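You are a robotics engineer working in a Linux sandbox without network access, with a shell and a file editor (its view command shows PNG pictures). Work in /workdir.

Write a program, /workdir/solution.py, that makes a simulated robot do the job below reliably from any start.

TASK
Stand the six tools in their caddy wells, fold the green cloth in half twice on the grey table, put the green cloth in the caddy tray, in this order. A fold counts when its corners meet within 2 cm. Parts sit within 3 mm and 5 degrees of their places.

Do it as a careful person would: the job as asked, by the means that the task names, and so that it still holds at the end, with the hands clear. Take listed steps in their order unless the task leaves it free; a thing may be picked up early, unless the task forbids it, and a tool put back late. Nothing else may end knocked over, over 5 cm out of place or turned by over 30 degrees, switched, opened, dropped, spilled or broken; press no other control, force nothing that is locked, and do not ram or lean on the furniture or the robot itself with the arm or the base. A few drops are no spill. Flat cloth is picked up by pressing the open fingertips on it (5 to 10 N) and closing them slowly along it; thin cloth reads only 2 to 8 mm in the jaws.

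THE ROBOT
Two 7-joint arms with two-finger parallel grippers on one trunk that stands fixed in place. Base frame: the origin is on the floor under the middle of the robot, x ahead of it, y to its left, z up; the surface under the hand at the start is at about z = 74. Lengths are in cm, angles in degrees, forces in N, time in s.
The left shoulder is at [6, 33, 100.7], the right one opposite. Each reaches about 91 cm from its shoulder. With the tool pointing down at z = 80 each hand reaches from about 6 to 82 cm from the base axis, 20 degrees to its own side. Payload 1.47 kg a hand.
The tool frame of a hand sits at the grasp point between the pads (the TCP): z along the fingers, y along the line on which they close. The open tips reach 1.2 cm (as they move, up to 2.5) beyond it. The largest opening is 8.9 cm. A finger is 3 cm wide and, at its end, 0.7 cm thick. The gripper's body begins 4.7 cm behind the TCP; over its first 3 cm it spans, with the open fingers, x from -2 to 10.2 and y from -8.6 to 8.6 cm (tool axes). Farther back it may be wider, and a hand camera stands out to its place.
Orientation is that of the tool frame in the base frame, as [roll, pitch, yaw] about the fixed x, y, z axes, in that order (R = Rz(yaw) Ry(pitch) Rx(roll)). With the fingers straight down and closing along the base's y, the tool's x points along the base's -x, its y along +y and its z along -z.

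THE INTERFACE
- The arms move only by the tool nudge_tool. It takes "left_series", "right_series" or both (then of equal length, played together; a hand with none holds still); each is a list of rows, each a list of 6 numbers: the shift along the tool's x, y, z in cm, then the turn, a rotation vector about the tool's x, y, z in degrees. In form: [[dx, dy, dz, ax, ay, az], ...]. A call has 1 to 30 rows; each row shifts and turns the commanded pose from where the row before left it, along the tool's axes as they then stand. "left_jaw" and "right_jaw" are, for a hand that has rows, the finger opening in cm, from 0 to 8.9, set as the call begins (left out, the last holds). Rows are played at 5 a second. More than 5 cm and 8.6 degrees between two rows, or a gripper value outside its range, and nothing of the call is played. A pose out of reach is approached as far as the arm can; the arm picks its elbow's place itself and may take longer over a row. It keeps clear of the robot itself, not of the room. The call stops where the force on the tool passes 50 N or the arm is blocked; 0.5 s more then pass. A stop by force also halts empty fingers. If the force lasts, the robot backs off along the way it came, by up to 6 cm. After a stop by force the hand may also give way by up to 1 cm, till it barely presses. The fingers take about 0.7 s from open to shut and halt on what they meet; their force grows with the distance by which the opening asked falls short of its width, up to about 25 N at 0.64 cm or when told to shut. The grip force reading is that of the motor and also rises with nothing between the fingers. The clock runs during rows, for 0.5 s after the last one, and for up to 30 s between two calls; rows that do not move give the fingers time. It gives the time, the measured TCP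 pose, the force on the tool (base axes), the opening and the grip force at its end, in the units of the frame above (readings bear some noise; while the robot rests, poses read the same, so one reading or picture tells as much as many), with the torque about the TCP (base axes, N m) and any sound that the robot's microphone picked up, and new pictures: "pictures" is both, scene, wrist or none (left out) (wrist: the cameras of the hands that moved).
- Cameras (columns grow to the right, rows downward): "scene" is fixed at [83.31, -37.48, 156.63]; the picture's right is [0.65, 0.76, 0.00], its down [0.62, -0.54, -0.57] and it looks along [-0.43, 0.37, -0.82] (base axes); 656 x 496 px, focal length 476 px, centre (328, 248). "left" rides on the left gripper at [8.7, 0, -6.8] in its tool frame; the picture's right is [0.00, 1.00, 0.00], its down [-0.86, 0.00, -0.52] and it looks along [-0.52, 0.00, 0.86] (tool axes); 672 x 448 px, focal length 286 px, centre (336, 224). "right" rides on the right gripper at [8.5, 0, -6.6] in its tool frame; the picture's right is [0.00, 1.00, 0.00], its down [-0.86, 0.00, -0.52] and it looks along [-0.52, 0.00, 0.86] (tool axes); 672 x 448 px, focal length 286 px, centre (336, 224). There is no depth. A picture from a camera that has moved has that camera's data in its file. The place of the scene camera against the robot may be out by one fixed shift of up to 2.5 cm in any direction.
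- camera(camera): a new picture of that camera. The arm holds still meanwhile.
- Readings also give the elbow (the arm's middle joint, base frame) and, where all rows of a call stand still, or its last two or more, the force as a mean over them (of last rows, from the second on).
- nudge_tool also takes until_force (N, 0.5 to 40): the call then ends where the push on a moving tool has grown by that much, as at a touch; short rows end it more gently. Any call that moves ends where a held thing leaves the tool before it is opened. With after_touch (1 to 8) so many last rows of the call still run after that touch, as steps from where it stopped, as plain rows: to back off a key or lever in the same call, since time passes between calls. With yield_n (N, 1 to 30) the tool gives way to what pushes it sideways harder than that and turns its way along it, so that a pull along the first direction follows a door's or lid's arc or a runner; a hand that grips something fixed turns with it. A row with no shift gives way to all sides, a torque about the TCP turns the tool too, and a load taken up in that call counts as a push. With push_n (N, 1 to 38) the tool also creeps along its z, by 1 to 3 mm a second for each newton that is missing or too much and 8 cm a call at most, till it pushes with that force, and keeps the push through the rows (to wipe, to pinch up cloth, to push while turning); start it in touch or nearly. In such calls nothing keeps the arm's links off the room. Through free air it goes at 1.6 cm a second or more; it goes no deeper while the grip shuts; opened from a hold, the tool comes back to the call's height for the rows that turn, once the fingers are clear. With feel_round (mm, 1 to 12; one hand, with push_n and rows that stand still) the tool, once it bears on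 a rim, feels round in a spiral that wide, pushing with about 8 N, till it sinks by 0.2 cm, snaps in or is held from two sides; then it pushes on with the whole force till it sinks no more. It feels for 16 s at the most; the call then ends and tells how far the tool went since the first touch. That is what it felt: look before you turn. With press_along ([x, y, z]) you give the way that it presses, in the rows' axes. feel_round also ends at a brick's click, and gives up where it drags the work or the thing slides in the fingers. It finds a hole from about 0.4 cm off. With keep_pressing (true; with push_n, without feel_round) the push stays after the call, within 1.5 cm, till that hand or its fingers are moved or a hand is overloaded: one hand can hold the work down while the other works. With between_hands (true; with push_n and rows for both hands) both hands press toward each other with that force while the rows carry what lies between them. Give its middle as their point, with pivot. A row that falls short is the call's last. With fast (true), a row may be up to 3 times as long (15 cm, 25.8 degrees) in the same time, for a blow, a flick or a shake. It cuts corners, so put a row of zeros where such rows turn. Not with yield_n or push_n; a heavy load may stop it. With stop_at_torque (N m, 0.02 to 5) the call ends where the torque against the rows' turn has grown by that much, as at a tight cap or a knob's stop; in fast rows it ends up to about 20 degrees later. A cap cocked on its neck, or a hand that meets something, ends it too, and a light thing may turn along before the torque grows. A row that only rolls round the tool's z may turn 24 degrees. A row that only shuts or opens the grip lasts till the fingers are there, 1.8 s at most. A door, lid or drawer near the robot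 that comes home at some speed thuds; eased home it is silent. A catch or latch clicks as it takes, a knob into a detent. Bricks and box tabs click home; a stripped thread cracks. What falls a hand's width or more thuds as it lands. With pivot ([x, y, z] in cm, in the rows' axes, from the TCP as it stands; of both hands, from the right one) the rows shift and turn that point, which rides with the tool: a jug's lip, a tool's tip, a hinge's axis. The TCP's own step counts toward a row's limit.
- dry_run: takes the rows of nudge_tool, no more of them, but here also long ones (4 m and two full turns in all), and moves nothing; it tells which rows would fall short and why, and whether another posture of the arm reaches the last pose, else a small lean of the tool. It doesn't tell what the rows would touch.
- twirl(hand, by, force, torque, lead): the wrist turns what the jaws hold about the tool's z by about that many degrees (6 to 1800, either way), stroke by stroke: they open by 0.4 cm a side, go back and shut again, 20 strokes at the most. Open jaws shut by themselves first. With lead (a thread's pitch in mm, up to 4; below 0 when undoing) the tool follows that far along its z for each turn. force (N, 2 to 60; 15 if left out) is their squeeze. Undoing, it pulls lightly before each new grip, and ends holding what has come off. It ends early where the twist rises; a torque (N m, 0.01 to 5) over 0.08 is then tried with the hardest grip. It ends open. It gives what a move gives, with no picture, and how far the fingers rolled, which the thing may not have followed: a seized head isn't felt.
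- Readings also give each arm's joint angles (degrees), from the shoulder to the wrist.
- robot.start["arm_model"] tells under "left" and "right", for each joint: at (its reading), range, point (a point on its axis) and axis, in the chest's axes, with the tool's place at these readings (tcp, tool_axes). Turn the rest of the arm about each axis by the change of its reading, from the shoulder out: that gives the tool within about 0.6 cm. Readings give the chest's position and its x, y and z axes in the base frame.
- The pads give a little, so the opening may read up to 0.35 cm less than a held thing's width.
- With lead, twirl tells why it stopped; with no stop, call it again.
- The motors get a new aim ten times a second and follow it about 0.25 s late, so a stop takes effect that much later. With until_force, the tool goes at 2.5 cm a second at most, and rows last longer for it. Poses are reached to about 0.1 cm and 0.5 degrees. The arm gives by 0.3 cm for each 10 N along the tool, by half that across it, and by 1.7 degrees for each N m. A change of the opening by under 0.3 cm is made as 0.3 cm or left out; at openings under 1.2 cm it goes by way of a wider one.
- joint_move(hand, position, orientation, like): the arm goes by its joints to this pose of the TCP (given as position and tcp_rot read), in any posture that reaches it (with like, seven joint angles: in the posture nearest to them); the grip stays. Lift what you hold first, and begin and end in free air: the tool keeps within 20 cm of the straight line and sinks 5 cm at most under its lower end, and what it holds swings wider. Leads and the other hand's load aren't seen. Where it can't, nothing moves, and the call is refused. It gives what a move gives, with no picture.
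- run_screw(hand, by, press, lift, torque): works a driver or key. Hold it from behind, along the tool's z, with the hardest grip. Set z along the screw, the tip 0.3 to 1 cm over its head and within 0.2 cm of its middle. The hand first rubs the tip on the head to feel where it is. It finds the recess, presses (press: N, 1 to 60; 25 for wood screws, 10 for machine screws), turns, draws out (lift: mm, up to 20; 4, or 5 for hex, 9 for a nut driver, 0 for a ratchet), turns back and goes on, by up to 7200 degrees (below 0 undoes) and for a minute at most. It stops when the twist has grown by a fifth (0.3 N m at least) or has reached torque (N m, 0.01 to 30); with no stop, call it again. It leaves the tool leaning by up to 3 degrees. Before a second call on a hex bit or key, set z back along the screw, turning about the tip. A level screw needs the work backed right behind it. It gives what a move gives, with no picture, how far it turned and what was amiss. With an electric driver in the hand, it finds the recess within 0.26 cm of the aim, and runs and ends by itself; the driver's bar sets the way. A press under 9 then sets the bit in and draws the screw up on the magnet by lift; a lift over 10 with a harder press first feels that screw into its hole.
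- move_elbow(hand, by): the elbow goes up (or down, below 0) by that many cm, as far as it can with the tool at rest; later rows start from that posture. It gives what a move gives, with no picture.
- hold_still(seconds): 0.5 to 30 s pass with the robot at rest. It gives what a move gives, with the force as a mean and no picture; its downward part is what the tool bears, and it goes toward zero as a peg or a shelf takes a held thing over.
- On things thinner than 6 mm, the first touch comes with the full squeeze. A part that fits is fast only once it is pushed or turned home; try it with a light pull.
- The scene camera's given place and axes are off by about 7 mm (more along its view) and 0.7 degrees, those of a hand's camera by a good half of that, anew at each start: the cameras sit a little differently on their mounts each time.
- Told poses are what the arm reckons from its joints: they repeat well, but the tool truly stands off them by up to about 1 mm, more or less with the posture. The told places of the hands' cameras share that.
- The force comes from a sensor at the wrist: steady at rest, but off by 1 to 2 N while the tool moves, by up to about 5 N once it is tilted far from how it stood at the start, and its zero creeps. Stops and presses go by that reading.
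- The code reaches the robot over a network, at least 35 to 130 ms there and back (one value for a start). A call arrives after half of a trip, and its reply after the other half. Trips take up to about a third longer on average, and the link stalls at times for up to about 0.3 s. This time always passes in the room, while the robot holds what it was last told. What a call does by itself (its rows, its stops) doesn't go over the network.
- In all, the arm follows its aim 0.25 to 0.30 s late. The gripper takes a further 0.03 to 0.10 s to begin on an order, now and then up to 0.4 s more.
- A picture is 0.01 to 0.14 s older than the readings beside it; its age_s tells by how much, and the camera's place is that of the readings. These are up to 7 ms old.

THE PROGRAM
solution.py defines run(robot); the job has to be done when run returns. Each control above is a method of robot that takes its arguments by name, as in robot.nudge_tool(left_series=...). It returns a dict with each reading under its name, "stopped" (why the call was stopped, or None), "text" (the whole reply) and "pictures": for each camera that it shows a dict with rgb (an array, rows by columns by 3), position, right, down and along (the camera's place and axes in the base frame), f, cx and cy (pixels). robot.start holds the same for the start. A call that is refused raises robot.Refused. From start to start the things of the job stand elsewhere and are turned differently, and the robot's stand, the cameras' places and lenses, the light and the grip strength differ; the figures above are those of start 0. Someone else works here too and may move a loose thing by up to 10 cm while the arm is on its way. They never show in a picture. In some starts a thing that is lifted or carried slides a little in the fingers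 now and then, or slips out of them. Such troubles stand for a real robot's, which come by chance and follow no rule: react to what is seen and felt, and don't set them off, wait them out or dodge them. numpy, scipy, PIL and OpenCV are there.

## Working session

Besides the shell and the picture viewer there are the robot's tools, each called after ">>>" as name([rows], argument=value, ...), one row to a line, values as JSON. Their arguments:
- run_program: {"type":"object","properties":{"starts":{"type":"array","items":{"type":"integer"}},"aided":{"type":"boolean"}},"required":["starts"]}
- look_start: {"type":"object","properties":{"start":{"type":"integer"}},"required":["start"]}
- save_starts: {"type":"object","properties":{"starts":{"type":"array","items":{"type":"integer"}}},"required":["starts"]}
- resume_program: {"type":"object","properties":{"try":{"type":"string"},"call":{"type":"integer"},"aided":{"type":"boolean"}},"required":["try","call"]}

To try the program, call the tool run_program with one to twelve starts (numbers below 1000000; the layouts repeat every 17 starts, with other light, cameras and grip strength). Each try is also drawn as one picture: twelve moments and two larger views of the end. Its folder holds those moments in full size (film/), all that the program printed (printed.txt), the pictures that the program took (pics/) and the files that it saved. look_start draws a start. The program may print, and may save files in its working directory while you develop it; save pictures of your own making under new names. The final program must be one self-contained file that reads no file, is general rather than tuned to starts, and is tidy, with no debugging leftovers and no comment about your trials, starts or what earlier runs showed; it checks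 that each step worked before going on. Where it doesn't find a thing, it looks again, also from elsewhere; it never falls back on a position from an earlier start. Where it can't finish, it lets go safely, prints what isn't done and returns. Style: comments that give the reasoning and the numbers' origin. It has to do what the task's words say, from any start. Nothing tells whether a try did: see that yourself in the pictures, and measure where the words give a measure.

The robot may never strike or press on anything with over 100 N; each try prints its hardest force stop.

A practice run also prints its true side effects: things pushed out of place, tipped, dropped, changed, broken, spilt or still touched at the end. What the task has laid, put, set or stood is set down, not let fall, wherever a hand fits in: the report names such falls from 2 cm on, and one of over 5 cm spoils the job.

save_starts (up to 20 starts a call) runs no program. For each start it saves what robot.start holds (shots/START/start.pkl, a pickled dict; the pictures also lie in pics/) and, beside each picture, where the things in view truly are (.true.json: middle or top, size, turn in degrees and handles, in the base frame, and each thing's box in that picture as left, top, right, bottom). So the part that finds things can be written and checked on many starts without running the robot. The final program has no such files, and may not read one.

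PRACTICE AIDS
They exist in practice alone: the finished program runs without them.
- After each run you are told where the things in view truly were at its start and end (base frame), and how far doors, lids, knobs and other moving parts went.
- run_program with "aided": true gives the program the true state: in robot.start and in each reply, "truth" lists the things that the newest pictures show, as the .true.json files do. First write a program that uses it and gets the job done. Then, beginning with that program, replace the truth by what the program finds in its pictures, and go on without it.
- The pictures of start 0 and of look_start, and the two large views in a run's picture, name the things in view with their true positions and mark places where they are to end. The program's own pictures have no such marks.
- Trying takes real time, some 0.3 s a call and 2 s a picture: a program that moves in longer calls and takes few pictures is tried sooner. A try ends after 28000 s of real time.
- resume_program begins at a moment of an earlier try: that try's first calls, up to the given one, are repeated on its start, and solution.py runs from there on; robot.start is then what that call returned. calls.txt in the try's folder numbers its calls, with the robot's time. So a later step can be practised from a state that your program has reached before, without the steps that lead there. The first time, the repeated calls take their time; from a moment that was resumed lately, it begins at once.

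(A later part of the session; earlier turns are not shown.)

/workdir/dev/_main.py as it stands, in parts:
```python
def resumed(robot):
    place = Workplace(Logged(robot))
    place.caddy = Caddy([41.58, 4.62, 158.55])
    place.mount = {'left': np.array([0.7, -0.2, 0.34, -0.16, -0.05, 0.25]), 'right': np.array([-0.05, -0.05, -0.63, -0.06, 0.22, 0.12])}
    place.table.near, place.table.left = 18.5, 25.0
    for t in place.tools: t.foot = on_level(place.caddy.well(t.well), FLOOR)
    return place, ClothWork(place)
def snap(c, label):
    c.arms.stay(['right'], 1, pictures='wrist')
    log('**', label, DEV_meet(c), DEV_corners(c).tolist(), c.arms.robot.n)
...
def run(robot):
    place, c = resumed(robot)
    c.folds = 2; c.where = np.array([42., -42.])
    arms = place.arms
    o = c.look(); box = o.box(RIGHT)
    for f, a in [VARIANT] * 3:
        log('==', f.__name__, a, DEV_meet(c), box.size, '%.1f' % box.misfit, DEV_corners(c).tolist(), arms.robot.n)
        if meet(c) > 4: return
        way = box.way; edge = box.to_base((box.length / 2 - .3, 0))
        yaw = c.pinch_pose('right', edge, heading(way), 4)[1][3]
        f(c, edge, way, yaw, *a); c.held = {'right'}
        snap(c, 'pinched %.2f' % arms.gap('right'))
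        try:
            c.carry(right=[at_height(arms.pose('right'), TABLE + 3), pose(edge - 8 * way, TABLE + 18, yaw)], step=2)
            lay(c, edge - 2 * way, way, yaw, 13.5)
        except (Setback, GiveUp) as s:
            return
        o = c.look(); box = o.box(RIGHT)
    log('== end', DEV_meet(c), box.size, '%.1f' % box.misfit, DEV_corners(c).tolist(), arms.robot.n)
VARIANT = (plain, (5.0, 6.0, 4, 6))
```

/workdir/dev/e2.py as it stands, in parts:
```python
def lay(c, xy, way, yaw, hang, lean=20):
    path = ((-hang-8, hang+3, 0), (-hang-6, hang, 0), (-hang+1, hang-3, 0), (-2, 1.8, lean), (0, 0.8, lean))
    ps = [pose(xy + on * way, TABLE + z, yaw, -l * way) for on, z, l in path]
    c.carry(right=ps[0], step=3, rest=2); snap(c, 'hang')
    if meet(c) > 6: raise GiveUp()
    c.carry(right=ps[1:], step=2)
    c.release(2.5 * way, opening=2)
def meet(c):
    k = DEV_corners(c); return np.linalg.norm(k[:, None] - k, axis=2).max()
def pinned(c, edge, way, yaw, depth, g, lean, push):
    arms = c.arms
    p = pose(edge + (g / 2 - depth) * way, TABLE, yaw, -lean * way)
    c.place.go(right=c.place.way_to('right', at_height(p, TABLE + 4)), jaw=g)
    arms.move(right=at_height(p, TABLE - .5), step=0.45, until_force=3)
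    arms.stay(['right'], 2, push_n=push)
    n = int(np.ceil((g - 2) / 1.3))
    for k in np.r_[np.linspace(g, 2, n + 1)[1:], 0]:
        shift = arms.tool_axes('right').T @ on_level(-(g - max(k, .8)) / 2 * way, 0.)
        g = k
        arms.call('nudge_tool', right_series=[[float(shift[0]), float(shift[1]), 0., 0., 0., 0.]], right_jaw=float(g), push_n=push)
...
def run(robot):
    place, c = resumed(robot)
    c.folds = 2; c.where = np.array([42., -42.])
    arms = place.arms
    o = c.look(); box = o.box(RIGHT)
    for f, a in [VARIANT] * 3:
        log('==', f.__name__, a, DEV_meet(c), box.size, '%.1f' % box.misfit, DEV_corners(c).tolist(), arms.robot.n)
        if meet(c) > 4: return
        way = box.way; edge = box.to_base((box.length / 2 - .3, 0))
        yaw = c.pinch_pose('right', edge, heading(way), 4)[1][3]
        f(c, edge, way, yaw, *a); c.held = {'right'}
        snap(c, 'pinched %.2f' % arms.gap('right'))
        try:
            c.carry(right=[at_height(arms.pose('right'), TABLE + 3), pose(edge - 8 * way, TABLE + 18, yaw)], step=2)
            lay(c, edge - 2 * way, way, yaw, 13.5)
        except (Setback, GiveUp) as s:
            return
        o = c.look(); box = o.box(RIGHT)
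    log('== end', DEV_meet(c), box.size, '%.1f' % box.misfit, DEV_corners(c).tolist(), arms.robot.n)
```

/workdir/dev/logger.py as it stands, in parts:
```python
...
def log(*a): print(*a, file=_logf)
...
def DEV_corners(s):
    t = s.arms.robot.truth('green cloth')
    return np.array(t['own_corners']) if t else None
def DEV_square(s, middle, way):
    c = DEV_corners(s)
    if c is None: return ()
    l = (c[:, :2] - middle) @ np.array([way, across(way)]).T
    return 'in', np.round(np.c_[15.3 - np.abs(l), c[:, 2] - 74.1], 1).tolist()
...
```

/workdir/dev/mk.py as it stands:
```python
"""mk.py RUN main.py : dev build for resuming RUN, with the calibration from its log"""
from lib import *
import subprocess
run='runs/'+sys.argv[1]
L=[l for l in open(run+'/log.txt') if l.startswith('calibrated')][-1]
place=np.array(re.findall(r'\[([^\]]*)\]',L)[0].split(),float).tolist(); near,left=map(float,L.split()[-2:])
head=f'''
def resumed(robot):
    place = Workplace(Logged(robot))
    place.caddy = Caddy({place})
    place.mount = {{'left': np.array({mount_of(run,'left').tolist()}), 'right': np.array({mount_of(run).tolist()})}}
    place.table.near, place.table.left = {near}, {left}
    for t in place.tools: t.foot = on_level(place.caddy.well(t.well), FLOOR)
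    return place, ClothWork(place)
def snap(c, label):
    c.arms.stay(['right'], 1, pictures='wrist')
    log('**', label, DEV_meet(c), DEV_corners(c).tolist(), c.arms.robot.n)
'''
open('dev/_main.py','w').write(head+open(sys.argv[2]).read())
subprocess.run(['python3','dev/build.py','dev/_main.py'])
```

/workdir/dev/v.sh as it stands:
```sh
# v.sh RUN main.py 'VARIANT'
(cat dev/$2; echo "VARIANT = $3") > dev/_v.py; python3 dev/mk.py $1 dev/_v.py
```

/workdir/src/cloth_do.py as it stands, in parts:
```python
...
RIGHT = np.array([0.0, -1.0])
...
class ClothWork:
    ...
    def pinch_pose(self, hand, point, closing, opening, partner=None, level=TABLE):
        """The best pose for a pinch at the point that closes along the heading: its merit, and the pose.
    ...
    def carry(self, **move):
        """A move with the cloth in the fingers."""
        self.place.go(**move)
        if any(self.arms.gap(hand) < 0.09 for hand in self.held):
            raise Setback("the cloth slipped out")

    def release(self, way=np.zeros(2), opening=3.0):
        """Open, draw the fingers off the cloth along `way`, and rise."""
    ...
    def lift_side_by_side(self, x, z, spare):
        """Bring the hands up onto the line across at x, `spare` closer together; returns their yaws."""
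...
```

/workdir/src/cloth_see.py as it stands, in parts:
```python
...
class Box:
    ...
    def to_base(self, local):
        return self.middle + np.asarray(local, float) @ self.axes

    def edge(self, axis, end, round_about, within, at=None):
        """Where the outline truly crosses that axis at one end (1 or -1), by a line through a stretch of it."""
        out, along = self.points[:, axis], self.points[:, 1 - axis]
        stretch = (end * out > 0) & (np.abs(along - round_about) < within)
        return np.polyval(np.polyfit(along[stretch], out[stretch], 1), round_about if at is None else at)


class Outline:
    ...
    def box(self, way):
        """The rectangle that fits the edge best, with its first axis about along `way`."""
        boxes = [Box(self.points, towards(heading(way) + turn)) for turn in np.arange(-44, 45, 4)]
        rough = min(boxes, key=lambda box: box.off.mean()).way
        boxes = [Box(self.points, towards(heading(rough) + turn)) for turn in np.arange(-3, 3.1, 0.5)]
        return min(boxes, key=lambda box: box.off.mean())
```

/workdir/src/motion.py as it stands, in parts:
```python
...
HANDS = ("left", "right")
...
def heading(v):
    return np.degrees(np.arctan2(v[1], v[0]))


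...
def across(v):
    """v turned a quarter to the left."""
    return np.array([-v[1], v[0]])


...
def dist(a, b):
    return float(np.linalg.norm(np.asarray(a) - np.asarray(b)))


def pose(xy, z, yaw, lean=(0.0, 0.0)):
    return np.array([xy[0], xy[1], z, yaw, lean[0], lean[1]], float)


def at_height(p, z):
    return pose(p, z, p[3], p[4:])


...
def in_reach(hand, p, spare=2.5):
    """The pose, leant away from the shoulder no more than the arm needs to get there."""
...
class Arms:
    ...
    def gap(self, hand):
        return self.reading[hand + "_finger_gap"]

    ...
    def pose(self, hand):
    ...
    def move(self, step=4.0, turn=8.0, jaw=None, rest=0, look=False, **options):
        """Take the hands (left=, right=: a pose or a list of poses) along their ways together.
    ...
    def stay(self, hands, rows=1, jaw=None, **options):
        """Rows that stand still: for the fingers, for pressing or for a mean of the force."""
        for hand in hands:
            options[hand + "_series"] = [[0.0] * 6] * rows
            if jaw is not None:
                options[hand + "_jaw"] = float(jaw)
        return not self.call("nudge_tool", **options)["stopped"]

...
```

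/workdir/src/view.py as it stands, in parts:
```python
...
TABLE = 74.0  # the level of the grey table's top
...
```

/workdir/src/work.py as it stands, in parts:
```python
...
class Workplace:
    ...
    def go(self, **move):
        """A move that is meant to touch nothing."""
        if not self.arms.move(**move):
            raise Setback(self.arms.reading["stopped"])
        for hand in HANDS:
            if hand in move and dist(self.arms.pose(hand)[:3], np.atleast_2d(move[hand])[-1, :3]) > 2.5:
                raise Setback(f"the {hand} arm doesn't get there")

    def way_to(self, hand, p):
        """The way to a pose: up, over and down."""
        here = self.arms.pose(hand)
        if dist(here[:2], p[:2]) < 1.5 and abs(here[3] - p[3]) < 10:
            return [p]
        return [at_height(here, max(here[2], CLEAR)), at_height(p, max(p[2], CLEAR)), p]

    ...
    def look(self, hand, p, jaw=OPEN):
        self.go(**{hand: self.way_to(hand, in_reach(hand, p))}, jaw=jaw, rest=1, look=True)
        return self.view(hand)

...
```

```bash
cd /workdir && grep -hE '^(\*\*|==|  GRIP)' runs/01[78]_start13/log.txt
```

```text
== pinned (4.0, 5.0, 6, 8) MEET [0.8, 0.8, 0.9, 1.1, 1.4, 1.5] [16.17 16.05] 0.3 [[49.9, -33.5, 74.7], [49.4, -32.9, 74.3], [50.3, -33.9, 74.1], [49.2, -33.6, 75.1]] 1
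** pinched 0.44 MEET [0.8, 0.8, 0.8, 1.0, 1.4, 1.5] [[50.0, -33.4, 74.6], [49.5, -32.8, 74.3], [50.4, -33.9, 74.1], [49.3, -33.5, 75.0]] 9
** hang MEET [1.2, 1.3, 1.4, 1.8, 2.3, 3.2] [[49.1, -23.6, 77.5], [48.4, -24.5, 76.9], [49.2, -24.8, 76.1], [48.6, -22.9, 78.6]] 12
== pinned (4.0, 5.0, 6, 8) MEET [0.5, 0.6, 0.7, 1.4, 1.8, 2.0] [16.   15.93] 0.5 [[49.2, -33.8, 74.6], [48.8, -33.5, 74.4], [49.5, -33.4, 74.2], [49.3, -35.0, 75.3]] 16
** pinched 0.75 MEET [0.5, 0.6, 0.8, 1.5, 1.9, 1.9] [[49.1, -33.6, 74.6], [48.7, -33.4, 74.3], [49.5, -33.3, 74.2], [49.5, -34.9, 75.2]] 24
** hang MEET [1.3, 1.6, 2.0, 2.2, 2.5, 3.5] [[46.9, -24.5, 77.2], [46.4, -25.5, 76.5], [48.3, -24.7, 75.8], [46.1, -24.1, 78.5]] 27
== pinned (4.0, 5.0, 6, 8) MEET [0.8, 1.3, 1.6, 2.1, 2.4, 3.3] [16.42 15.93] 0.5 [[47.6, -34.1, 74.8], [47.1, -33.6, 74.4], [49.5, -33.3, 74.2], [46.8, -35.0, 75.2]] 31
** pinched 0.41 MEET [0.8, 1.7, 1.9, 2.1, 2.3, 3.7] [[47.2, -33.8, 74.8], [46.7, -33.3, 74.4], [49.0, -32.9, 74.2], [46.0, -34.9, 75.1]] 39
** hang MEET [1.8, 3.1, 3.9, 4.0, 4.3, 5.4] [[46.4, -24.5, 78.4], [44.1, -26.9, 76.3], [46.5, -25.9, 74.7], [45.2, -24.5, 79.7]] 42
== end MEET [1.9, 2.8, 3.0, 3.1, 3.2, 4.7] [17.11 15.94] 1.0 [[46.5, -35.4, 74.3], [44.3, -33.7, 74.6], [47.3, -32.5, 74.4], [45.2, -36.7, 74.9]] 46
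== plain (5.0, 6.0, 4, 6) MEET [0.8, 0.8, 0.9, 1.1, 1.4, 1.5] [16.17 16.05] 0.3 [[49.9, -33.5, 74.7], [49.4, -32.9, 74.3], [50.3, -33.9, 74.1], [49.2, -33.6, 75.1]] 1
** pinched 0.99 MEET [0.8, 0.9, 1.0, 1.4, 1.5, 1.5] [[49.8, -35.5, 74.7], [49.3, -34.9, 74.3], [50.2, -35.9, 74.1], [49.1, -36.1, 75.1]] 6
** hang MEET [1.2, 1.3, 1.5, 2.2, 2.3, 3.3] [[48.6, -22.3, 78.6], [47.9, -23.2, 78.0], [48.0, -24.2, 77.4], [47.8, -21.9, 79.8]] 9
== plain (5.0, 6.0, 4, 6) MEET [0.2, 0.5, 0.7, 1.2, 1.7, 1.9] [15.81 15.81] 0.3 [[49.5, -35.0, 74.7], [49.5, -34.6, 74.4], [49.6, -34.5, 74.2], [49.2, -36.1, 75.2]] 13
** pinched 0.65 MEET [0.2, 0.8, 1.0, 1.4, 2.2, 2.4] [[49.5, -37.2, 74.7], [49.7, -36.5, 74.3], [49.7, -36.3, 74.2], [49.1, -38.4, 75.2]] 18
** hang MEET [1.4, 1.5, 1.6, 2.6, 2.8, 4.1] [[48.4, -24.4, 79.8], [48.3, -24.6, 78.4], [48.3, -26.0, 77.7], [48.0, -23.8, 81.1]] 21
== plain (5.0, 6.0, 4, 6) MEET [0.3, 1.2, 1.2, 1.4, 2.3, 2.6] [16.06 15.73] 0.6 [[49.2, -37.2, 74.7], [49.4, -36.1, 74.4], [49.4, -35.9, 74.2], [48.9, -38.2, 75.2]] 25
** pinched 1.05 MEET [0.4, 1.2, 1.4, 1.4, 2.6, 2.9] [[49.4, -39.2, 74.7], [49.6, -38.1, 74.4], [49.6, -37.9, 74.1], [48.9, -40.4, 75.3]] 30
** hang MEET [1.6, 2.1, 2.5, 3.6, 4.5, 6.0] [[48.4, -26.0, 79.8], [48.5, -27.2, 78.1], [48.1, -27.8, 75.7], [47.9, -25.4, 81.2]] 33
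```

```bash
cd /workdir && python3 - <<'E'
s=open('dev/e2.py').read()
s=s.replace("def lay(c, xy, way, yaw, hang, lean=20):","def lay(c, xy, way, yaw, hang, g, push, lean=0):")
s=s.replace("""    c.release(2.5 * way, opening=2)
""","""    arms = c.arms
    arms.move(right=at_height(ps[-1], TABLE - .5), step=0.45, until_force=2); snap(c, 'down')
    arms.stay(['right'], 1, push_n=push)
    arms.stay(['right'], 1, jaw=g, push_n=push); c.held = set()
    arms.move(right=at_height(arms.pose('right'), TABLE + 5), step=1.5)
""")
s=s.replace("(-2, 1.8, lean), (0, 0.8, lean))","(-2, 2.0, lean), (0, 1.2, lean))")
s=s.replace("lay(c, edge - 2 * way, way, yaw, 13.5)","lay(c, edge - 2 * way, way, yaw, 13.0, a[1], a[3])")
open('dev/e3.py','w').write(s)
E
bash dev/v.sh 014_start13 e3.py '(plain, (5.0, 6.0, 0, 6))'
```

```text
1657 lines
```

>>> resume_program(try="014_start13", call=143, aided=true)

```text
start 13: the program ran to its end; ended at 453 s after 46 calls; force stops 0; side effects: none; picture: runs/019_start13/film.png
truly, at the start (base frame, cm): putty pot middle [37.7, 6.9, 76.9], turned 159.0 degrees; lens fluid bottle middle [44.1, 3.9, 77.4], turned 159.0 degrees; air blower middle [44.8, 13.8, 79.8], turned 159.0 degrees; red lens brush middle [51.0, 11.9, 78.8], turned 159.0 degrees; screen spray middle [38.3, 15.8, 79.5], turned 159.0 degrees; swab tube middle [49.4, 2.9, 78.5], turned 159.0 degrees; green cloth middle [34.7, -22.5, 75.9], its own corners [[43.0, -15.4, 74.5], [32.5, -19.7, 74.1], [26.1, -32.0, 74.1], [43.0, -21.2, 74.1]], 23% lying open; grey table top [58.5, -42.2, 74.0], turned -90.0 degrees; caddy tray top [43.5, 9.2, 74.4], turned 159.0 degrees; cleaning caddy middle [41.6, 4.5, 75.2], turned 159.0 degrees; thumb nut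 middle [46.3, 39.2, 83.6], turned -90.0 degrees; scrap tray middle [48.5, 30.5, 75.2], turned -90.0 degrees; contact lid middle [46.3, 45.5, 82.2], turned -90.0 degrees; cell frame middle [46.3, 45.5, 81.0], turned -90.0 degrees; powerpack base middle [46.3, 45.5, 79.0], turned -90.0 degrees
truly, at the end (base frame, cm): putty pot middle [31.7, -4.6, 76.9], turned 159.0 degrees; lens fluid bottle middle [45.0, -4.4, 77.4], turned -164.0 degrees; air blower middle [37.6, -6.9, 79.8], turned 136.0 degrees; red lens brush middle [39.4, -2.2, 78.8], turned 159.0 degrees; screen spray middle [43.1, -9.2, 79.5], turned 161.0 degrees; swab tube middle [33.5, 0.1, 78.5], turned 158.0 degrees; green cloth middle [41.7, -43.2, 74.6], its own corners [[49.1, -35.5, 74.6], [49.0, -35.3, 74.3], [49.1, -36.0, 74.1], [49.3, -36.9, 75.2]], 25% lying open; grey table top [58.5, -42.2, 74.0], turned -90.0 degrees; caddy tray top [43.5, 9.2, 74.4], turned 159.0 degrees; cleaning caddy middle [41.7, 4.6, 75.2], turned 159.0 degrees; thumb nut middle [46.3, 39.2, 83.6], turned -90.0 degrees; scrap tray middle [48.5, 30.5, 75.2], turned -90.0 degrees; contact lid middle [46.3, 45.5, 82.2], turned -90.0 degrees; cell frame middle [46.3, 45.5, 81.0], turned -90.0 degrees; powerpack base middle [46.3, 45.5, 79.0], turned -90.0 degrees
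```

```bash
cd /workdir && bash dev/v.sh 014_start13 e3.py '(plain, (7.0, 6.0, 0, 6))'
```

```text
1657 lines
```

>>> resume_program(try="014_start13", call=143, aided=true)

```text
start 13: the program ran to its end; ended at 452 s after 46 calls; force stops 0; side effects: none; picture: runs/020_start13/film.png
truly, at the start (base frame, cm): putty pot middle [37.7, 6.9, 76.9], turned 159.0 degrees; lens fluid bottle middle [44.1, 3.9, 77.4], turned 159.0 degrees; air blower middle [44.8, 13.8, 79.8], turned 159.0 degrees; red lens brush middle [51.0, 11.9, 78.8], turned 159.0 degrees; screen spray middle [38.3, 15.8, 79.5], turned 159.0 degrees; swab tube middle [49.4, 2.9, 78.5], turned 159.0 degrees; green cloth middle [34.7, -22.5, 75.9], its own corners [[43.0, -15.4, 74.5], [32.5, -19.7, 74.1], [26.1, -32.0, 74.1], [43.0, -21.2, 74.1]], 23% lying open; grey table top [58.5, -42.2, 74.0], turned -90.0 degrees; caddy tray top [43.5, 9.2, 74.4], turned 159.0 degrees; cleaning caddy middle [41.6, 4.5, 75.2], turned 159.0 degrees; thumb nut middle [46.3, 39.2, 83.6], turned -90.0 degrees; scrap tray middle [48.5, 30.5, 75.2], turned -90.0 degrees; contact lid middle [46.3, 45.5, 82.2], turned -90.0 degrees; cell frame middle [46.3, 45.5, 81.0], turned -90.0 degrees; powerpack base middle [46.3, 45.5, 79.0], turned -90.0 degrees
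truly, at the end (base frame, cm): putty pot middle [31.7, -4.6, 76.9], turned 159.0 degrees; lens fluid bottle middle [45.0, -4.4, 77.4], turned -164.0 degrees; air blower middle [37.6, -6.9, 79.8], turned 136.0 degrees; red lens brush middle [39.4, -2.2, 78.8], turned 159.0 degrees; screen spray middle [43.1, -9.2, 79.5], turned 161.0 degrees; swab tube middle [33.5, 0.1, 78.5], turned 158.0 degrees; green cloth middle [42.2, -48.1, 75.0], its own corners [[50.2, -42.1, 74.7], [49.7, -41.7, 74.4], [50.2, -42.0, 74.1], [49.5, -42.9, 75.3]], 19% lying open; grey table top [58.5, -42.2, 74.0], turned -90.0 degrees; caddy tray top [43.5, 9.2, 74.4], turned 159.0 degrees; cleaning caddy middle [41.7, 4.6, 75.2], turned 159.0 degrees; thumb nut middle [46.3, 39.2, 83.6], turned -90.0 degrees; scrap tray middle [48.5, 30.5, 75.2], turned -90.0 degrees; contact lid middle [46.3, 45.5, 82.2], turned -90.0 degrees; cell frame middle [46.3, 45.5, 81.0], turned -90.0 degrees; powerpack base middle [46.3, 45.5, 79.0], turned -90.0 degrees
```

```bash
cd /workdir && grep -hE '^(\*\*|==|  GRIP)' runs/019_start13/log.txt runs/020_start13/log.txt
```

```text
== plain (5.0, 6.0, 0, 6) MEET [0.8, 0.8, 0.9, 1.1, 1.4, 1.5] [16.17 16.05] 0.3 [[49.9, -33.5, 74.7], [49.4, -32.9, 74.3], [50.3, -33.9, 74.1], [49.2, -33.6, 75.1]] 1
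** pinched 0.92 MEET [0.8, 0.9, 1.0, 1.4, 1.5, 1.6] [[49.9, -35.5, 74.7], [49.4, -34.9, 74.3], [50.3, -35.9, 74.1], [49.4, -36.2, 75.2]] 6
** hang MEET [1.2, 1.6, 1.7, 2.7, 2.8, 3.8] [[48.8, -23.0, 78.0], [47.9, -24.1, 77.2], [47.9, -25.2, 76.8], [48.2, -22.5, 79.5]] 9
** down MEET [0.2, 0.4, 0.6, 1.5, 1.8, 1.9] [[49.3, -34.7, 74.6], [49.1, -34.5, 74.3], [49.0, -34.6, 74.1], [49.3, -36.1, 75.2]] 12
== plain (5.0, 6.0, 0, 6) MEET [0.2, 0.5, 0.6, 1.5, 1.9, 1.9] [15.73 16.11] 0.7 [[49.6, -32.8, 74.6], [49.3, -32.6, 74.3], [49.2, -32.7, 74.1], [49.6, -34.2, 75.2]] 16
** pinched 0.92 MEET [0.1, 0.4, 0.5, 1.6, 1.9, 2.0] [[49.6, -34.6, 74.6], [49.4, -34.4, 74.3], [49.3, -34.4, 74.2], [49.4, -36.1, 75.2]] 21
** hang MEET [1.0, 1.2, 1.9, 2.1, 2.6, 3.6] [[48.4, -22.9, 78.6], [47.9, -23.5, 77.9], [47.9, -24.6, 77.5], [47.8, -22.4, 80.3]] 24
** down MEET [0.4, 0.5, 0.7, 1.5, 1.7, 1.9] [[49.3, -35.3, 74.7], [49.0, -35.1, 74.3], [49.0, -35.4, 74.1], [49.3, -36.7, 75.2]] 27
== plain (5.0, 6.0, 0, 6) MEET [0.4, 0.5, 0.5, 1.5, 1.8, 2.0] [15.54 16.07] 0.9 [[49.3, -35.3, 74.6], [49.0, -35.0, 74.3], [49.1, -35.3, 74.1], [49.4, -36.7, 75.2]] 31
** pinched 0.51 MEET [0.4, 0.6, 0.7, 1.5, 1.9, 2.0] [[49.7, -37.9, 74.7], [49.4, -37.5, 74.4], [49.4, -37.8, 74.1], [49.6, -39.3, 75.2]] 36
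** hang MEET [1.5, 1.6, 1.7, 3.0, 3.0, 4.2] [[49.1, -25.5, 79.8], [48.1, -26.4, 78.8], [47.9, -27.9, 78.5], [48.8, -24.9, 81.3]] 39
** down MEET [0.4, 0.7, 0.7, 1.4, 1.4, 1.8] [[49.0, -37.6, 74.6], [48.9, -37.4, 74.3], [49.0, -38.1, 74.1], [49.1, -38.9, 75.2]] 42
== end MEET [0.4, 0.7, 0.7, 1.4, 1.5, 1.9] [15.56 16.02] 1.5 [[49.1, -35.5, 74.6], [49.0, -35.3, 74.3], [49.1, -36.0, 74.1], [49.3, -36.9, 75.2]] 46
== plain (7.0, 6.0, 0, 6) MEET [0.8, 0.8, 0.9, 1.1, 1.4, 1.5] [16.16 16.04] 0.3 [[49.9, -33.5, 74.7], [49.4, -32.9, 74.3], [50.3, -33.9, 74.1], [49.2, -33.6, 75.1]] 1
** pinched 0.75 MEET [0.8, 0.8, 1.2, 1.4, 1.7, 1.8] [[49.9, -35.0, 74.7], [49.4, -34.5, 74.3], [50.3, -35.3, 74.1], [48.9, -35.9, 75.1]] 6
** hang MEET [1.2, 1.3, 1.4, 2.0, 2.2, 3.1] [[49.8, -23.3, 80.9], [49.1, -23.9, 80.1], [49.5, -25.1, 79.7], [48.9, -23.0, 81.9]] 9
** down MEET [0.4, 0.8, 0.9, 1.4, 1.6, 1.7] [[50.2, -37.6, 74.6], [50.0, -37.4, 74.3], [50.7, -38.0, 74.1], [49.6, -38.6, 75.3]] 12
== plain (7.0, 6.0, 0, 6) MEET [0.4, 0.8, 0.9, 1.3, 1.6, 1.7] [13.7  15.87] 0.7 [[50.3, -37.5, 74.6], [50.1, -37.3, 74.3], [50.8, -37.9, 74.1], [49.8, -38.5, 75.3]] 16
** pinched 0.99 MEET [0.6, 0.7, 0.9, 1.4, 1.7, 1.8] [[50.1, -39.4, 74.7], [49.8, -39.1, 74.3], [50.5, -39.6, 74.1], [49.5, -40.4, 75.4]] 21
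** hang MEET [1.5, 1.6, 1.7, 2.5, 2.8, 3.8] [[51.0, -25.0, 84.0], [50.0, -25.3, 82.8], [50.3, -26.7, 82.3], [50.2, -24.6, 85.5]] 24
** down MEET [0.7, 0.8, 0.9, 1.4, 1.8, 1.9] [[50.2, -41.7, 74.8], [49.6, -41.2, 74.4], [50.2, -41.6, 74.1], [49.4, -42.6, 75.5]] 27
== plain (7.0, 6.0, 0, 6) MEET [0.6, 0.8, 0.9, 1.4, 1.8, 1.8] [13.21 15.89] 1.1 [[50.4, -39.9, 74.7], [49.8, -39.4, 74.4], [50.5, -39.8, 74.1], [49.8, -40.9, 75.4]] 31
** pinched 0.92 MEET [0.6, 0.8, 0.9, 1.5, 1.8, 2.0] [[50.2, -41.5, 74.7], [49.6, -41.0, 74.4], [50.3, -41.4, 74.1], [49.3, -42.4, 75.5]] 36
** hang MEET [1.3, 1.6, 1.6, 2.1, 3.0, 3.6] [[50.6, -25.9, 84.3], [49.8, -26.7, 83.1], [49.9, -28.1, 82.4], [49.5, -25.6, 84.9]] 39
** down MEET [0.7, 0.7, 0.8, 1.2, 1.5, 1.7] [[49.9, -43.4, 74.8], [49.4, -43.0, 74.4], [49.9, -43.3, 74.1], [49.1, -44.1, 75.4]] 42
== end MEET [0.6, 0.7, 0.7, 1.2, 1.5, 1.7] [12.48 15.88] 1.6 [[50.2, -42.1, 74.7], [49.7, -41.7, 74.4], [50.2, -42.0, 74.1], [49.5, -42.9, 75.3]] 46
```

```bash
cd /workdir && sed -i 's/(-2, 2.0, lean), (0, 1.2, lean))/(0.7, 3.2, lean), (0, 1.2, lean))/; s/\[VARIANT\] \* 3/[VARIANT] * 2/; s/; snap(c, .down.)//' dev/e3.py && bash dev/v.sh 014_start13 e3.py '(plain, (7.0, 6.0, 0, 6))'
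```

```text
1657 lines
```

>>> resume_program(try="014_start13", call=143, aided=true)

```text
start 13: the program ran to its end; ended at 425 s after 29 calls; force stops 0; side effects: none; picture: runs/021_start13/film.png
truly, at the start (base frame, cm): putty pot middle [37.7, 6.9, 76.9], turned 159.0 degrees; lens fluid bottle middle [44.1, 3.9, 77.4], turned 159.0 degrees; air blower middle [44.8, 13.8, 79.8], turned 159.0 degrees; red lens brush middle [51.0, 11.9, 78.8], turned 159.0 degrees; screen spray middle [38.3, 15.8, 79.5], turned 159.0 degrees; swab tube middle [49.4, 2.9, 78.5], turned 159.0 degrees; green cloth middle [34.7, -22.5, 75.9], its own corners [[43.0, -15.4, 74.5], [32.5, -19.7, 74.1], [26.1, -32.0, 74.1], [43.0, -21.2, 74.1]], 23% lying open; grey table top [58.5, -42.2, 74.0], turned -90.0 degrees; caddy tray top [43.5, 9.2, 74.4], turned 159.0 degrees; cleaning caddy middle [41.6, 4.5, 75.2], turned 159.0 degrees; thumb nut middle [46.3, 39.2, 83.6], turned -90.0 degrees; scrap tray middle [48.5, 30.5, 75.2], turned -90.0 degrees; contact lid middle [46.3, 45.5, 82.2], turned -90.0 degrees; cell frame middle [46.3, 45.5, 81.0], turned -90.0 degrees; powerpack base middle [46.3, 45.5, 79.0], turned -90.0 degrees
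truly, at the end (base frame, cm): putty pot middle [31.7, -4.6, 76.9], turned 159.0 degrees; lens fluid bottle middle [45.0, -4.4, 77.4], turned -164.0 degrees; air blower middle [37.6, -6.9, 79.8], turned 136.0 degrees; red lens brush middle [39.4, -2.2, 78.8], turned 159.0 degrees; screen spray middle [43.1, -9.2, 79.5], turned 161.0 degrees; swab tube middle [33.5, 0.1, 78.5], turned 158.0 degrees; green cloth middle [42.3, -44.6, 74.6], its own corners [[50.0, -37.7, 74.7], [49.3, -37.3, 74.4], [49.4, -36.2, 74.2], [49.4, -38.4, 75.2]], 24% lying open; grey table top [58.5, -42.2, 74.0], turned -90.0 degrees; caddy tray top [43.5, 9.2, 74.4], turned 159.0 degrees; cleaning caddy middle [41.7, 4.6, 75.2], turned 159.0 degrees; thumb nut middle [46.3, 39.2, 83.6], turned -90.0 degrees; scrap tray middle [48.5, 30.5, 75.2], turned -90.0 degrees; contact lid middle [46.3, 45.5, 82.2], turned -90.0 degrees; cell frame middle [46.3, 45.5, 81.0], turned -90.0 degrees; powerpack base middle [46.3, 45.5, 79.0], turned -90.0 degrees
```

```bash
cd /workdir && bash dev/v.sh 014_start13 e3.py '(plain, (6.0, 6.0, 0, 6))'
```

```text
1657 lines
```

>>> resume_program(try="014_start13", call=143, aided=true)

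```text
start 13: the program ran to its end; ended at 390 s after 9 calls; force stops 0; side effects: cc cloth is still touched; picture: runs/022_start13/film.png
truly, at the start (base frame, cm): putty pot middle [37.7, 6.9, 76.9], turned 159.0 degrees; lens fluid bottle middle [44.1, 3.9, 77.4], turned 159.0 degrees; air blower middle [44.8, 13.8, 79.8], turned 159.0 degrees; red lens brush middle [51.0, 11.9, 78.8], turned 159.0 degrees; screen spray middle [38.3, 15.8, 79.5], turned 159.0 degrees; swab tube middle [49.4, 2.9, 78.5], turned 159.0 degrees; green cloth middle [34.7, -22.5, 75.9], its own corners [[43.0, -15.4, 74.5], [32.5, -19.7, 74.1], [26.1, -32.0, 74.1], [43.0, -21.2, 74.1]], 23% lying open; grey table top [58.5, -42.2, 74.0], turned -90.0 degrees; caddy tray top [43.5, 9.2, 74.4], turned 159.0 degrees; cleaning caddy middle [41.6, 4.5, 75.2], turned 159.0 degrees; thumb nut middle [46.3, 39.2, 83.6], turned -90.0 degrees; scrap tray middle [48.5, 30.5, 75.2], turned -90.0 degrees; contact lid middle [46.3, 45.5, 82.2], turned -90.0 degrees; cell frame middle [46.3, 45.5, 81.0], turned -90.0 degrees; powerpack base middle [46.3, 45.5, 79.0], turned -90.0 degrees
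truly, at the end (base frame, cm): putty pot middle [31.7, -4.6, 76.9], turned 159.0 degrees; lens fluid bottle middle [45.0, -4.4, 77.4], turned -164.0 degrees; air blower middle [37.6, -6.9, 79.8], turned 136.0 degrees; red lens brush middle [39.4, -2.2, 78.8], turned 159.0 degrees; screen spray middle [43.1, -9.2, 79.5], turned 161.0 degrees; swab tube middle [33.5, 0.1, 78.5], turned 158.0 degrees; green cloth middle [42.2, -26.0, 85.3], its own corners [[49.9, -25.0, 79.8], [47.8, -26.9, 78.2], [47.0, -30.7, 74.1], [49.0, -23.8, 80.5]], 11% lying open; caddy tray top [43.5, 9.2, 74.4], turned 159.0 degrees; cleaning caddy middle [41.7, 4.6, 75.2], turned 159.0 degrees; thumb nut middle [46.3, 39.2, 83.6], turned -90.0 degrees; scrap tray middle [48.5, 30.5, 75.2], turned -90.0 degrees; contact lid middle [46.3, 45.5, 82.2], turned -90.0 degrees; cell frame middle [46.3, 45.5, 81.0], turned -90.0 degrees; powerpack base middle [46.3, 45.5, 79.0], turned -90.0 degrees
```

```bash
cd /workdir && grep -hE '^(\*\*|==|  GRIP)' runs/021_start13/log.txt runs/022_start13/log.txt; python3 dev/show.py 4 0.75 019_start13:6,12,16 021_start13:6,15 022_start13:6,15
```

```text
== plain (7.0, 6.0, 0, 6) MEET [0.8, 0.8, 0.9, 1.1, 1.4, 1.5] [16.17 16.05] 0.3 [[49.9, -33.5, 74.7], [49.4, -32.9, 74.3], [50.3, -33.9, 74.1], [49.2, -33.6, 75.1]] 1
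** pinched 0.61 MEET [0.8, 0.9, 1.3, 1.3, 1.7, 1.7] [[50.0, -34.7, 74.7], [49.5, -34.1, 74.2], [50.4, -35.1, 74.1], [49.0, -35.5, 75.0]] 6
** hang MEET [0.6, 1.3, 1.6, 1.7, 2.4, 2.7] [[50.2, -24.6, 80.4], [49.7, -25.7, 79.4], [50.2, -25.7, 79.1], [49.3, -24.2, 81.2]] 9
== plain (7.0, 6.0, 0, 6) MEET [0.6, 0.7, 0.9, 0.9, 1.4, 1.5] [15.02 15.9 ] 0.5 [[50.1, -35.9, 74.7], [49.5, -35.3, 74.4], [50.0, -35.5, 74.1], [49.6, -36.5, 75.1]] 15
** pinched 0.92 MEET [0.6, 0.9, 0.9, 1.3, 1.7, 2.0] [[50.0, -37.2, 74.7], [49.4, -36.6, 74.4], [49.9, -36.6, 74.1], [49.2, -38.1, 75.2]] 20
** hang MEET [1.4, 1.5, 1.8, 2.1, 3.0, 3.9] [[49.8, -25.1, 80.9], [48.9, -25.7, 80.0], [48.8, -26.6, 78.5], [48.8, -24.7, 81.9]] 23
== end MEET [0.9, 1.0, 1.1, 1.4, 1.7, 2.4] [14.84 15.88] 0.7 [[50.0, -37.7, 74.7], [49.3, -37.3, 74.4], [49.4, -36.2, 74.2], [49.4, -38.4, 75.2]] 29
== plain (6.0, 6.0, 0, 6) MEET [0.8, 0.8, 0.9, 1.1, 1.4, 1.5] [16.17 16.05] 0.3 [[49.9, -33.5, 74.7], [49.4, -32.9, 74.3], [50.3, -33.9, 74.1], [49.2, -33.6, 75.1]] 1
** pinched 1.22 MEET [0.8, 0.9, 1.3, 1.3, 1.7, 1.8] [[49.8, -34.9, 74.8], [49.4, -34.4, 74.3], [50.3, -35.3, 74.1], [49.0, -35.8, 75.2]] 6
** hang MEET [1.7, 3.3, 4.0, 5.6, 8.6, 9.6] [[49.9, -25.0, 79.8], [47.8, -26.9, 78.2], [47.0, -30.7, 74.1], [49.0, -23.8, 80.5]] 9
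6
```

View /workdir/viz/a.png

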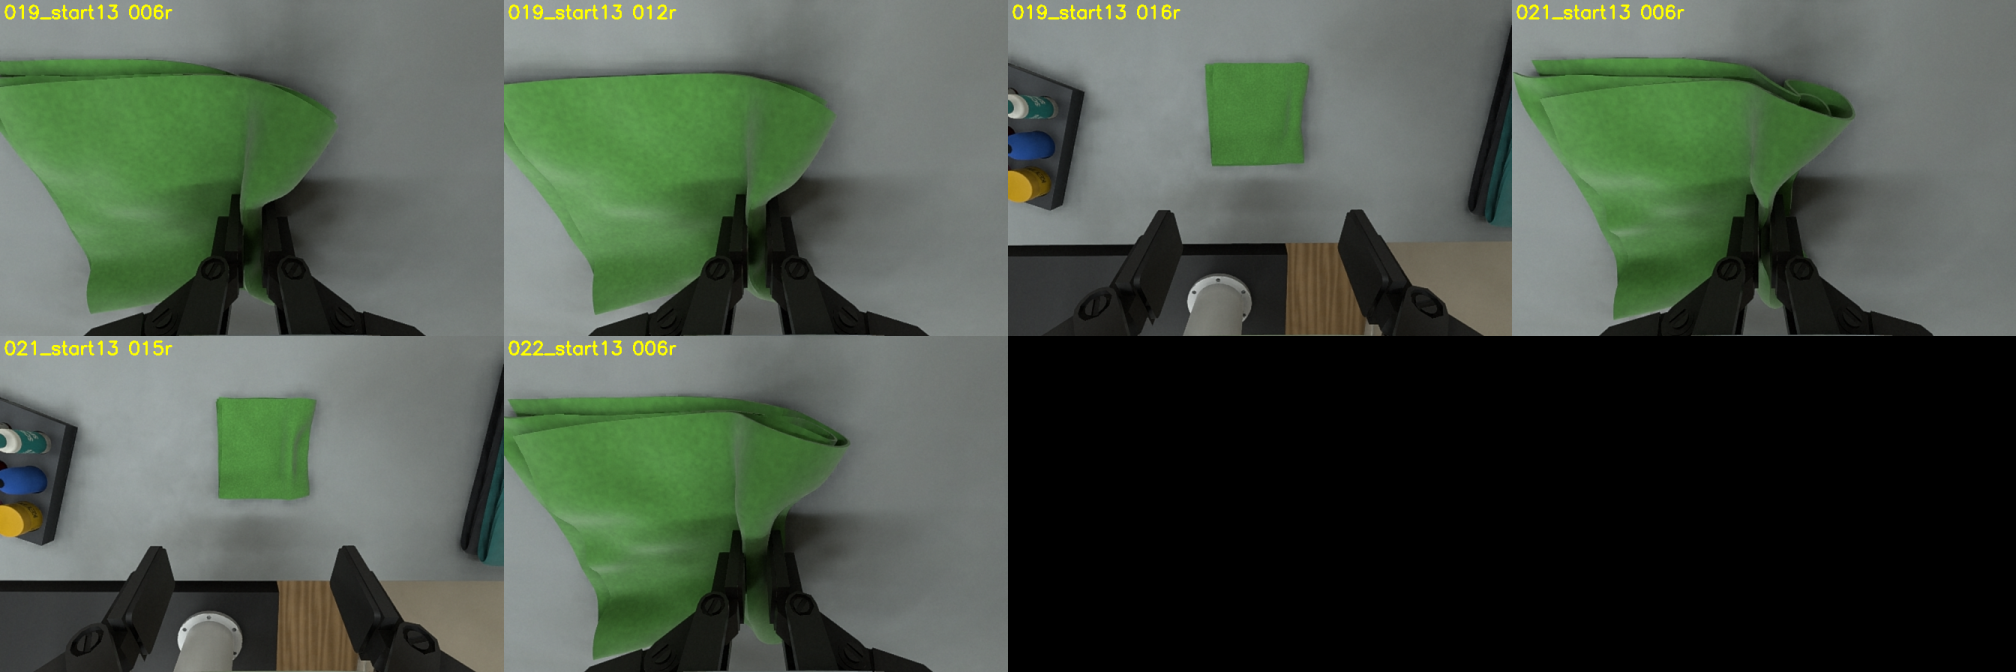

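```bash
cd /workdir && cat > dev/e4.py <<'E'
def scene(c, label):
    c.arms.stay(['right'], 1, pictures='both')
    log('**', label, DEV_corners(c).tolist(), c.arms.robot.n)
def run(robot):
    place, c = resumed(robot)
    c.where = np.array([42., -36.])
    arms = place.arms
    for variant, end in VARIANT:
        o = c.look(); box = o.box(RIGHT)
        log('== %s' % variant, round(o.area), box.size, '%.1f' % box.misfit, *DEV_square(c, box.middle, box.way), arms.robot.n)
        if variant == 'end': return
        out = end * across(box.way)
        poses = {}
        for hand, side in zip(HANDS, (-1, 1)):
            u = side * (box.length / 2 - 4.2)
            e = box.to_base((u, box.edge(1, end, u, 2)))
            pt, closing = (e - 0.8 * out, heading(box.way)) if variant == 'd' else (e - 1.6 * out, heading(out))
            poses[hand] = c.pinch_pose(hand, pt, closing, 3.2, box.to_base((-u, end * box.width / 2)))[1]
        place.go(**{h: [in_reach(h, p, 1) for p in place.way_to(h, at_height(poses[h], TABLE + 3))] for h in poses}, jaw=3.2)
        arms.move(**{h: at_height(p, p[2] - 0.5) for h, p in poses.items()}, step=0.45, until_force=3)
        arms.stay(poses, 2, push_n=6)
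        if variant == 'd':
            arms.move(**{h: arms.pose(h) + np.r_[-s * 1.2 * box.way, 0, 0, 0, 0] for h, s in zip(HANDS, (-1, 1))}, step=0.6, push_n=6)
        arms.stay(poses, 1, jaw=0, push_n=6); c.held = set(HANDS)
        scene(c, 'pinched %s %s' % (arms.gap('left'), arms.gap('right')))
        way = end
        hang = 29.5
        first = c.start + (hang + 4) * (way < 0)
        yaws = c.lift_side_by_side(c.start + (4 if way > 0 else 22), TABLE + 35, spare=0.5)
        wide = arms.pose("right"); wide[1] = c.line - 44
        arms.move(right=wide, step=0.5, until_force=1.5)
        apart = dist(arms.pose("left")[:3], arms.pose("right")[:3]) - 0.7
        scene(c, 'hang %.1f' % apart)
        path = [(0, hang + 2), (3, hang - 1), (hang / 2 + 4, hang / 2 - 1), (hang + 1.5, 1.6), (hang + 4, 0.7)]
        ways = {hand: [in_reach(hand, pose((first + way * on, y), TABLE + z, yaw)) for on, z in path]
                for hand, y, yaw in zip(HANDS, (c.line - 2, c.line - 2 - apart), yaws)}
        c.carry(**{hand: ps[0] for hand, ps in ways.items()}, step=3, rest=2)
        c.carry(**{hand: ps[1:] for hand, ps in ways.items()}, step=2.5)
        scene(c, 'laid')
        arms.move(**{h: at_height(arms.pose(h), TABLE - .5) for h in HANDS}, step=0.45, until_force=1.5)
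        arms.stay(HANDS, 1, push_n=3)
        arms.stay(HANDS, 1, jaw=3.2, push_n=3); c.held = set()
        arms.move(**{h: arms.pose(h) + np.r_[way * 1.0, -s * 2.5, 0, 0, 0, 0] for h, s in zip(HANDS, (-1, 1))}, step=0.6, push_n=2)
        arms.move(**{h: in_reach(h, at_height(arms.pose(h), TABLE + 5), 1) for h in HANDS}, step=1.5)
        c.where = np.array([first + way * (hang / 2 + 4), c.line - 12])
E
bash dev/v.sh 014_start13 e4.py "[('d', 1), ('d', -1), ('end', 0)]"
```

```text
1652 lines
```

>>> resume_program(try="014_start13", call=118, aided=true)

```text
start 13: the program ran to its end; ended at 392 s after 39 calls; force stops 0; side effects: none; picture: runs/023_start13/film.png
truly, at the start (base frame, cm): putty pot middle [37.7, 6.9, 76.9], turned 159.0 degrees; lens fluid bottle middle [44.1, 3.9, 77.4], turned 159.0 degrees; air blower middle [44.8, 13.8, 79.8], turned 159.0 degrees; red lens brush middle [51.0, 11.9, 78.8], turned 159.0 degrees; screen spray middle [38.3, 15.8, 79.5], turned 159.0 degrees; swab tube middle [49.4, 2.9, 78.5], turned 159.0 degrees; green cloth middle [34.7, -22.5, 75.9], its own corners [[43.0, -15.4, 74.5], [32.5, -19.7, 74.1], [26.1, -32.0, 74.1], [43.0, -21.2, 74.1]], 23% lying open; grey table top [58.5, -42.2, 74.0], turned -90.0 degrees; caddy tray top [43.5, 9.2, 74.4], turned 159.0 degrees; cleaning caddy middle [41.6, 4.5, 75.2], turned 159.0 degrees; thumb nut middle [46.3, 39.2, 83.6], turned -90.0 degrees; scrap tray middle [48.5, 30.5, 75.2], turned -90.0 degrees; contact lid middle [46.3, 45.5, 82.2], turned -90.0 degrees; cell frame middle [46.3, 45.5, 81.0], turned -90.0 degrees; powerpack base middle [46.3, 45.5, 79.0], turned -90.0 degrees
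truly, at the end (base frame, cm): putty pot middle [31.7, -4.6, 76.9], turned 159.0 degrees; lens fluid bottle middle [45.0, -4.4, 77.4], turned -164.0 degrees; air blower middle [37.6, -6.9, 79.8], turned 136.0 degrees; red lens brush middle [39.4, -2.2, 78.8], turned 159.0 degrees; screen spray middle [43.1, -9.2, 79.5], turned 161.0 degrees; swab tube middle [33.5, 0.1, 78.5], turned 158.0 degrees; green cloth middle [40.2, -32.0, 74.2], its own corners [[24.3, -16.5, 74.6], [24.6, -47.7, 74.2], [55.7, -47.4, 74.1], [55.8, -16.5, 74.1]], 100% lying open; grey table top [58.5, -42.2, 74.0], turned -90.0 degrees; caddy tray top [43.5, 9.2, 74.4], turned 159.0 degrees; cleaning caddy middle [41.7, 4.6, 75.2], turned 159.0 degrees; thumb nut middle [46.3, 39.2, 83.6], turned -90.0 degrees; scrap tray middle [48.5, 30.5, 75.2], turned -90.0 degrees; contact lid middle [46.3, 45.5, 82.2], turned -90.0 degrees; cell frame middle [46.3, 45.5, 81.0], turned -90.0 degrees; powerpack base middle [46.3, 45.5, 79.0], turned -90.0 degrees
```

```bash
cd /workdir && bash dev/v.sh 014_start13 e4.py "[('b', 1), ('b', -1), ('end', 0)]"
```

```text
1652 lines
```

>>> resume_program(try="014_start13", call=118, aided=true)

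```text
start 13: the program ran to its end; ended at 401 s after 37 calls; force stops 0; side effects: none; picture: runs/024_start13/film.png
truly, at the start (base frame, cm): putty pot middle [37.7, 6.9, 76.9], turned 159.0 degrees; lens fluid bottle middle [44.1, 3.9, 77.4], turned 159.0 degrees; air blower middle [44.8, 13.8, 79.8], turned 159.0 degrees; red lens brush middle [51.0, 11.9, 78.8], turned 159.0 degrees; screen spray middle [38.3, 15.8, 79.5], turned 159.0 degrees; swab tube middle [49.4, 2.9, 78.5], turned 159.0 degrees; green cloth middle [34.7, -22.5, 75.9], its own corners [[43.0, -15.4, 74.5], [32.5, -19.7, 74.1], [26.1, -32.0, 74.1], [43.0, -21.2, 74.1]], 23% lying open; grey table top [58.5, -42.2, 74.0], turned -90.0 degrees; caddy tray top [43.5, 9.2, 74.4], turned 159.0 degrees; cleaning caddy middle [41.6, 4.5, 75.2], turned 159.0 degrees; thumb nut middle [46.3, 39.2, 83.6], turned -90.0 degrees; scrap tray middle [48.5, 30.5, 75.2], turned -90.0 degrees; contact lid middle [46.3, 45.5, 82.2], turned -90.0 degrees; cell frame middle [46.3, 45.5, 81.0], turned -90.0 degrees; powerpack base middle [46.3, 45.5, 79.0], turned -90.0 degrees
truly, at the end (base frame, cm): putty pot middle [31.7, -4.6, 76.9], turned 159.0 degrees; lens fluid bottle middle [45.0, -4.4, 77.4], turned -164.0 degrees; air blower middle [37.6, -6.9, 79.8], turned 136.0 degrees; red lens brush middle [39.4, -2.2, 78.8], turned 159.0 degrees; screen spray middle [43.1, -9.2, 79.5], turned 161.0 degrees; swab tube middle [33.5, 0.1, 78.5], turned 158.0 degrees; green cloth middle [36.3, -26.1, 74.6], its own corners [[26.6, -12.8, 75.0], [23.8, -39.8, 74.1], [53.1, -35.5, 74.1], [51.0, -27.3, 76.4]], 59% lying open; grey table top [58.5, -42.2, 74.0], turned -90.0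 degrees; caddy tray top [43.5, 9.2, 74.4], turned 159.0 degrees; cleaning caddy middle [41.7, 4.6, 75.2], turned 159.0 degrees; scrap tray middle [48.5, 30.5, 75.2], turned -90.0 degrees; powerpack base middle [46.3, 45.5, 79.0], turned -90.0 degrees
```

```bash
cd /workdir && grep -hE '^(\*\*|==|  GRIP|      >)' runs/023_start13/log.txt runs/024_start13/log.txt
```

```text
== d 956 [31.48 31.03] 1.0 in [[1.1, -0.7, 1.0], [-0.2, -0.3, 0.1], [-0.8, -0.3, 0.0], [-0.1, 0.6, 0.0]] 1
** pinched 0.31 0.41 [[24.2, -18.3, 74.8], [23.5, -48.9, 74.2], [54.9, -47.5, 74.1], [54.8, -21.6, 74.1]] 7
** hang 20.3 [[27.5, -15.8, 80.3], [27.8, -43.9, 79.9], [29.3, -42.2, 104.1], [28.9, -19.7, 106.0]] 10
** laid [[28.1, -18.1, 74.7], [30.1, -48.9, 74.2], [58.1, -46.4, 74.2], [59.4, -19.6, 74.1]] 13
== d 976 [31.6  31.32] 1.5 in [[0.3, -0.4, 0.6], [-0.6, 0.0, 0.1], [0.6, 2.5, 0.0], [-0.2, -0.4, 0.0]] 20
** pinched 0.24 0.24 [[29.1, -20.8, 75.0], [29.9, -45.9, 74.2], [57.9, -46.8, 74.1], [59.6, -16.4, 74.1]] 26
** hang 20.6 [[47.1, -19.6, 106.2], [47.3, -41.4, 106.1], [51.4, -46.0, 82.0], [48.5, -16.0, 81.5]] 29
** laid [[25.1, -19.8, 74.5], [25.3, -45.1, 74.1], [56.4, -48.1, 74.1], [56.4, -16.7, 74.1]] 32
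== end 995 [31.65 31.6 ] 0.4 in [[0.0, -0.5, 0.5], [-0.6, -0.2, 0.1], [-0.3, -0.3, 0.0], [0.0, -0.4, 0.0]] 39
== b 956 [31.48 31.02] 1.0 in [[1.1, -0.7, 1.0], [-0.2, -0.3, 0.1], [-0.8, -0.3, 0.0], [-0.1, 0.6, 0.0]] 1
** pinched 0.31 0.27 [[24.7, -18.4, 74.8], [24.0, -49.0, 74.2], [53.7, -49.8, 74.5], [54.5, -19.3, 74.1]] 6
** hang 20.5 [[36.7, -18.2, 80.0], [28.4, -45.0, 79.7], [30.5, -45.3, 108.9], [34.1, -22.2, 109.0]] 9
** laid [[45.5, -21.7, 74.2], [30.5, -42.4, 74.2], [60.0, -46.5, 74.9], [61.2, -24.6, 76.2]] 12
== b 672 [25.16 29.7 ] 3.2 in [[5.1, 12.9, 0.4], [3.7, 0.2, 0.1], [3.0, 0.1, 0.0], [6.4, 0.1, 1.9]] 19
** pinched 0.51 0.37 [[44.6, -21.5, 74.2], [31.9, -41.7, 74.2], [61.3, -45.1, 74.1], [62.1, -23.8, 76.1]] 24
** hang 14.6 [[50.2, -19.9, 100.5], [47.7, -39.1, 109.0], [48.3, -37.6, 80.4], [51.1, -25.0, 80.5]] 27
** laid [[29.2, -14.6, 76.4], [25.7, -39.5, 74.8], [54.1, -35.7, 74.1], [52.3, -27.3, 75.8]] 30
== end 599 [23.94 28.64] 4.5 in [[0.8, 6.9, 0.9], [3.3, 1.0, 0.0], [4.2, -0.0, 0.0], [12.6, 1.1, 2.3]] 37
```

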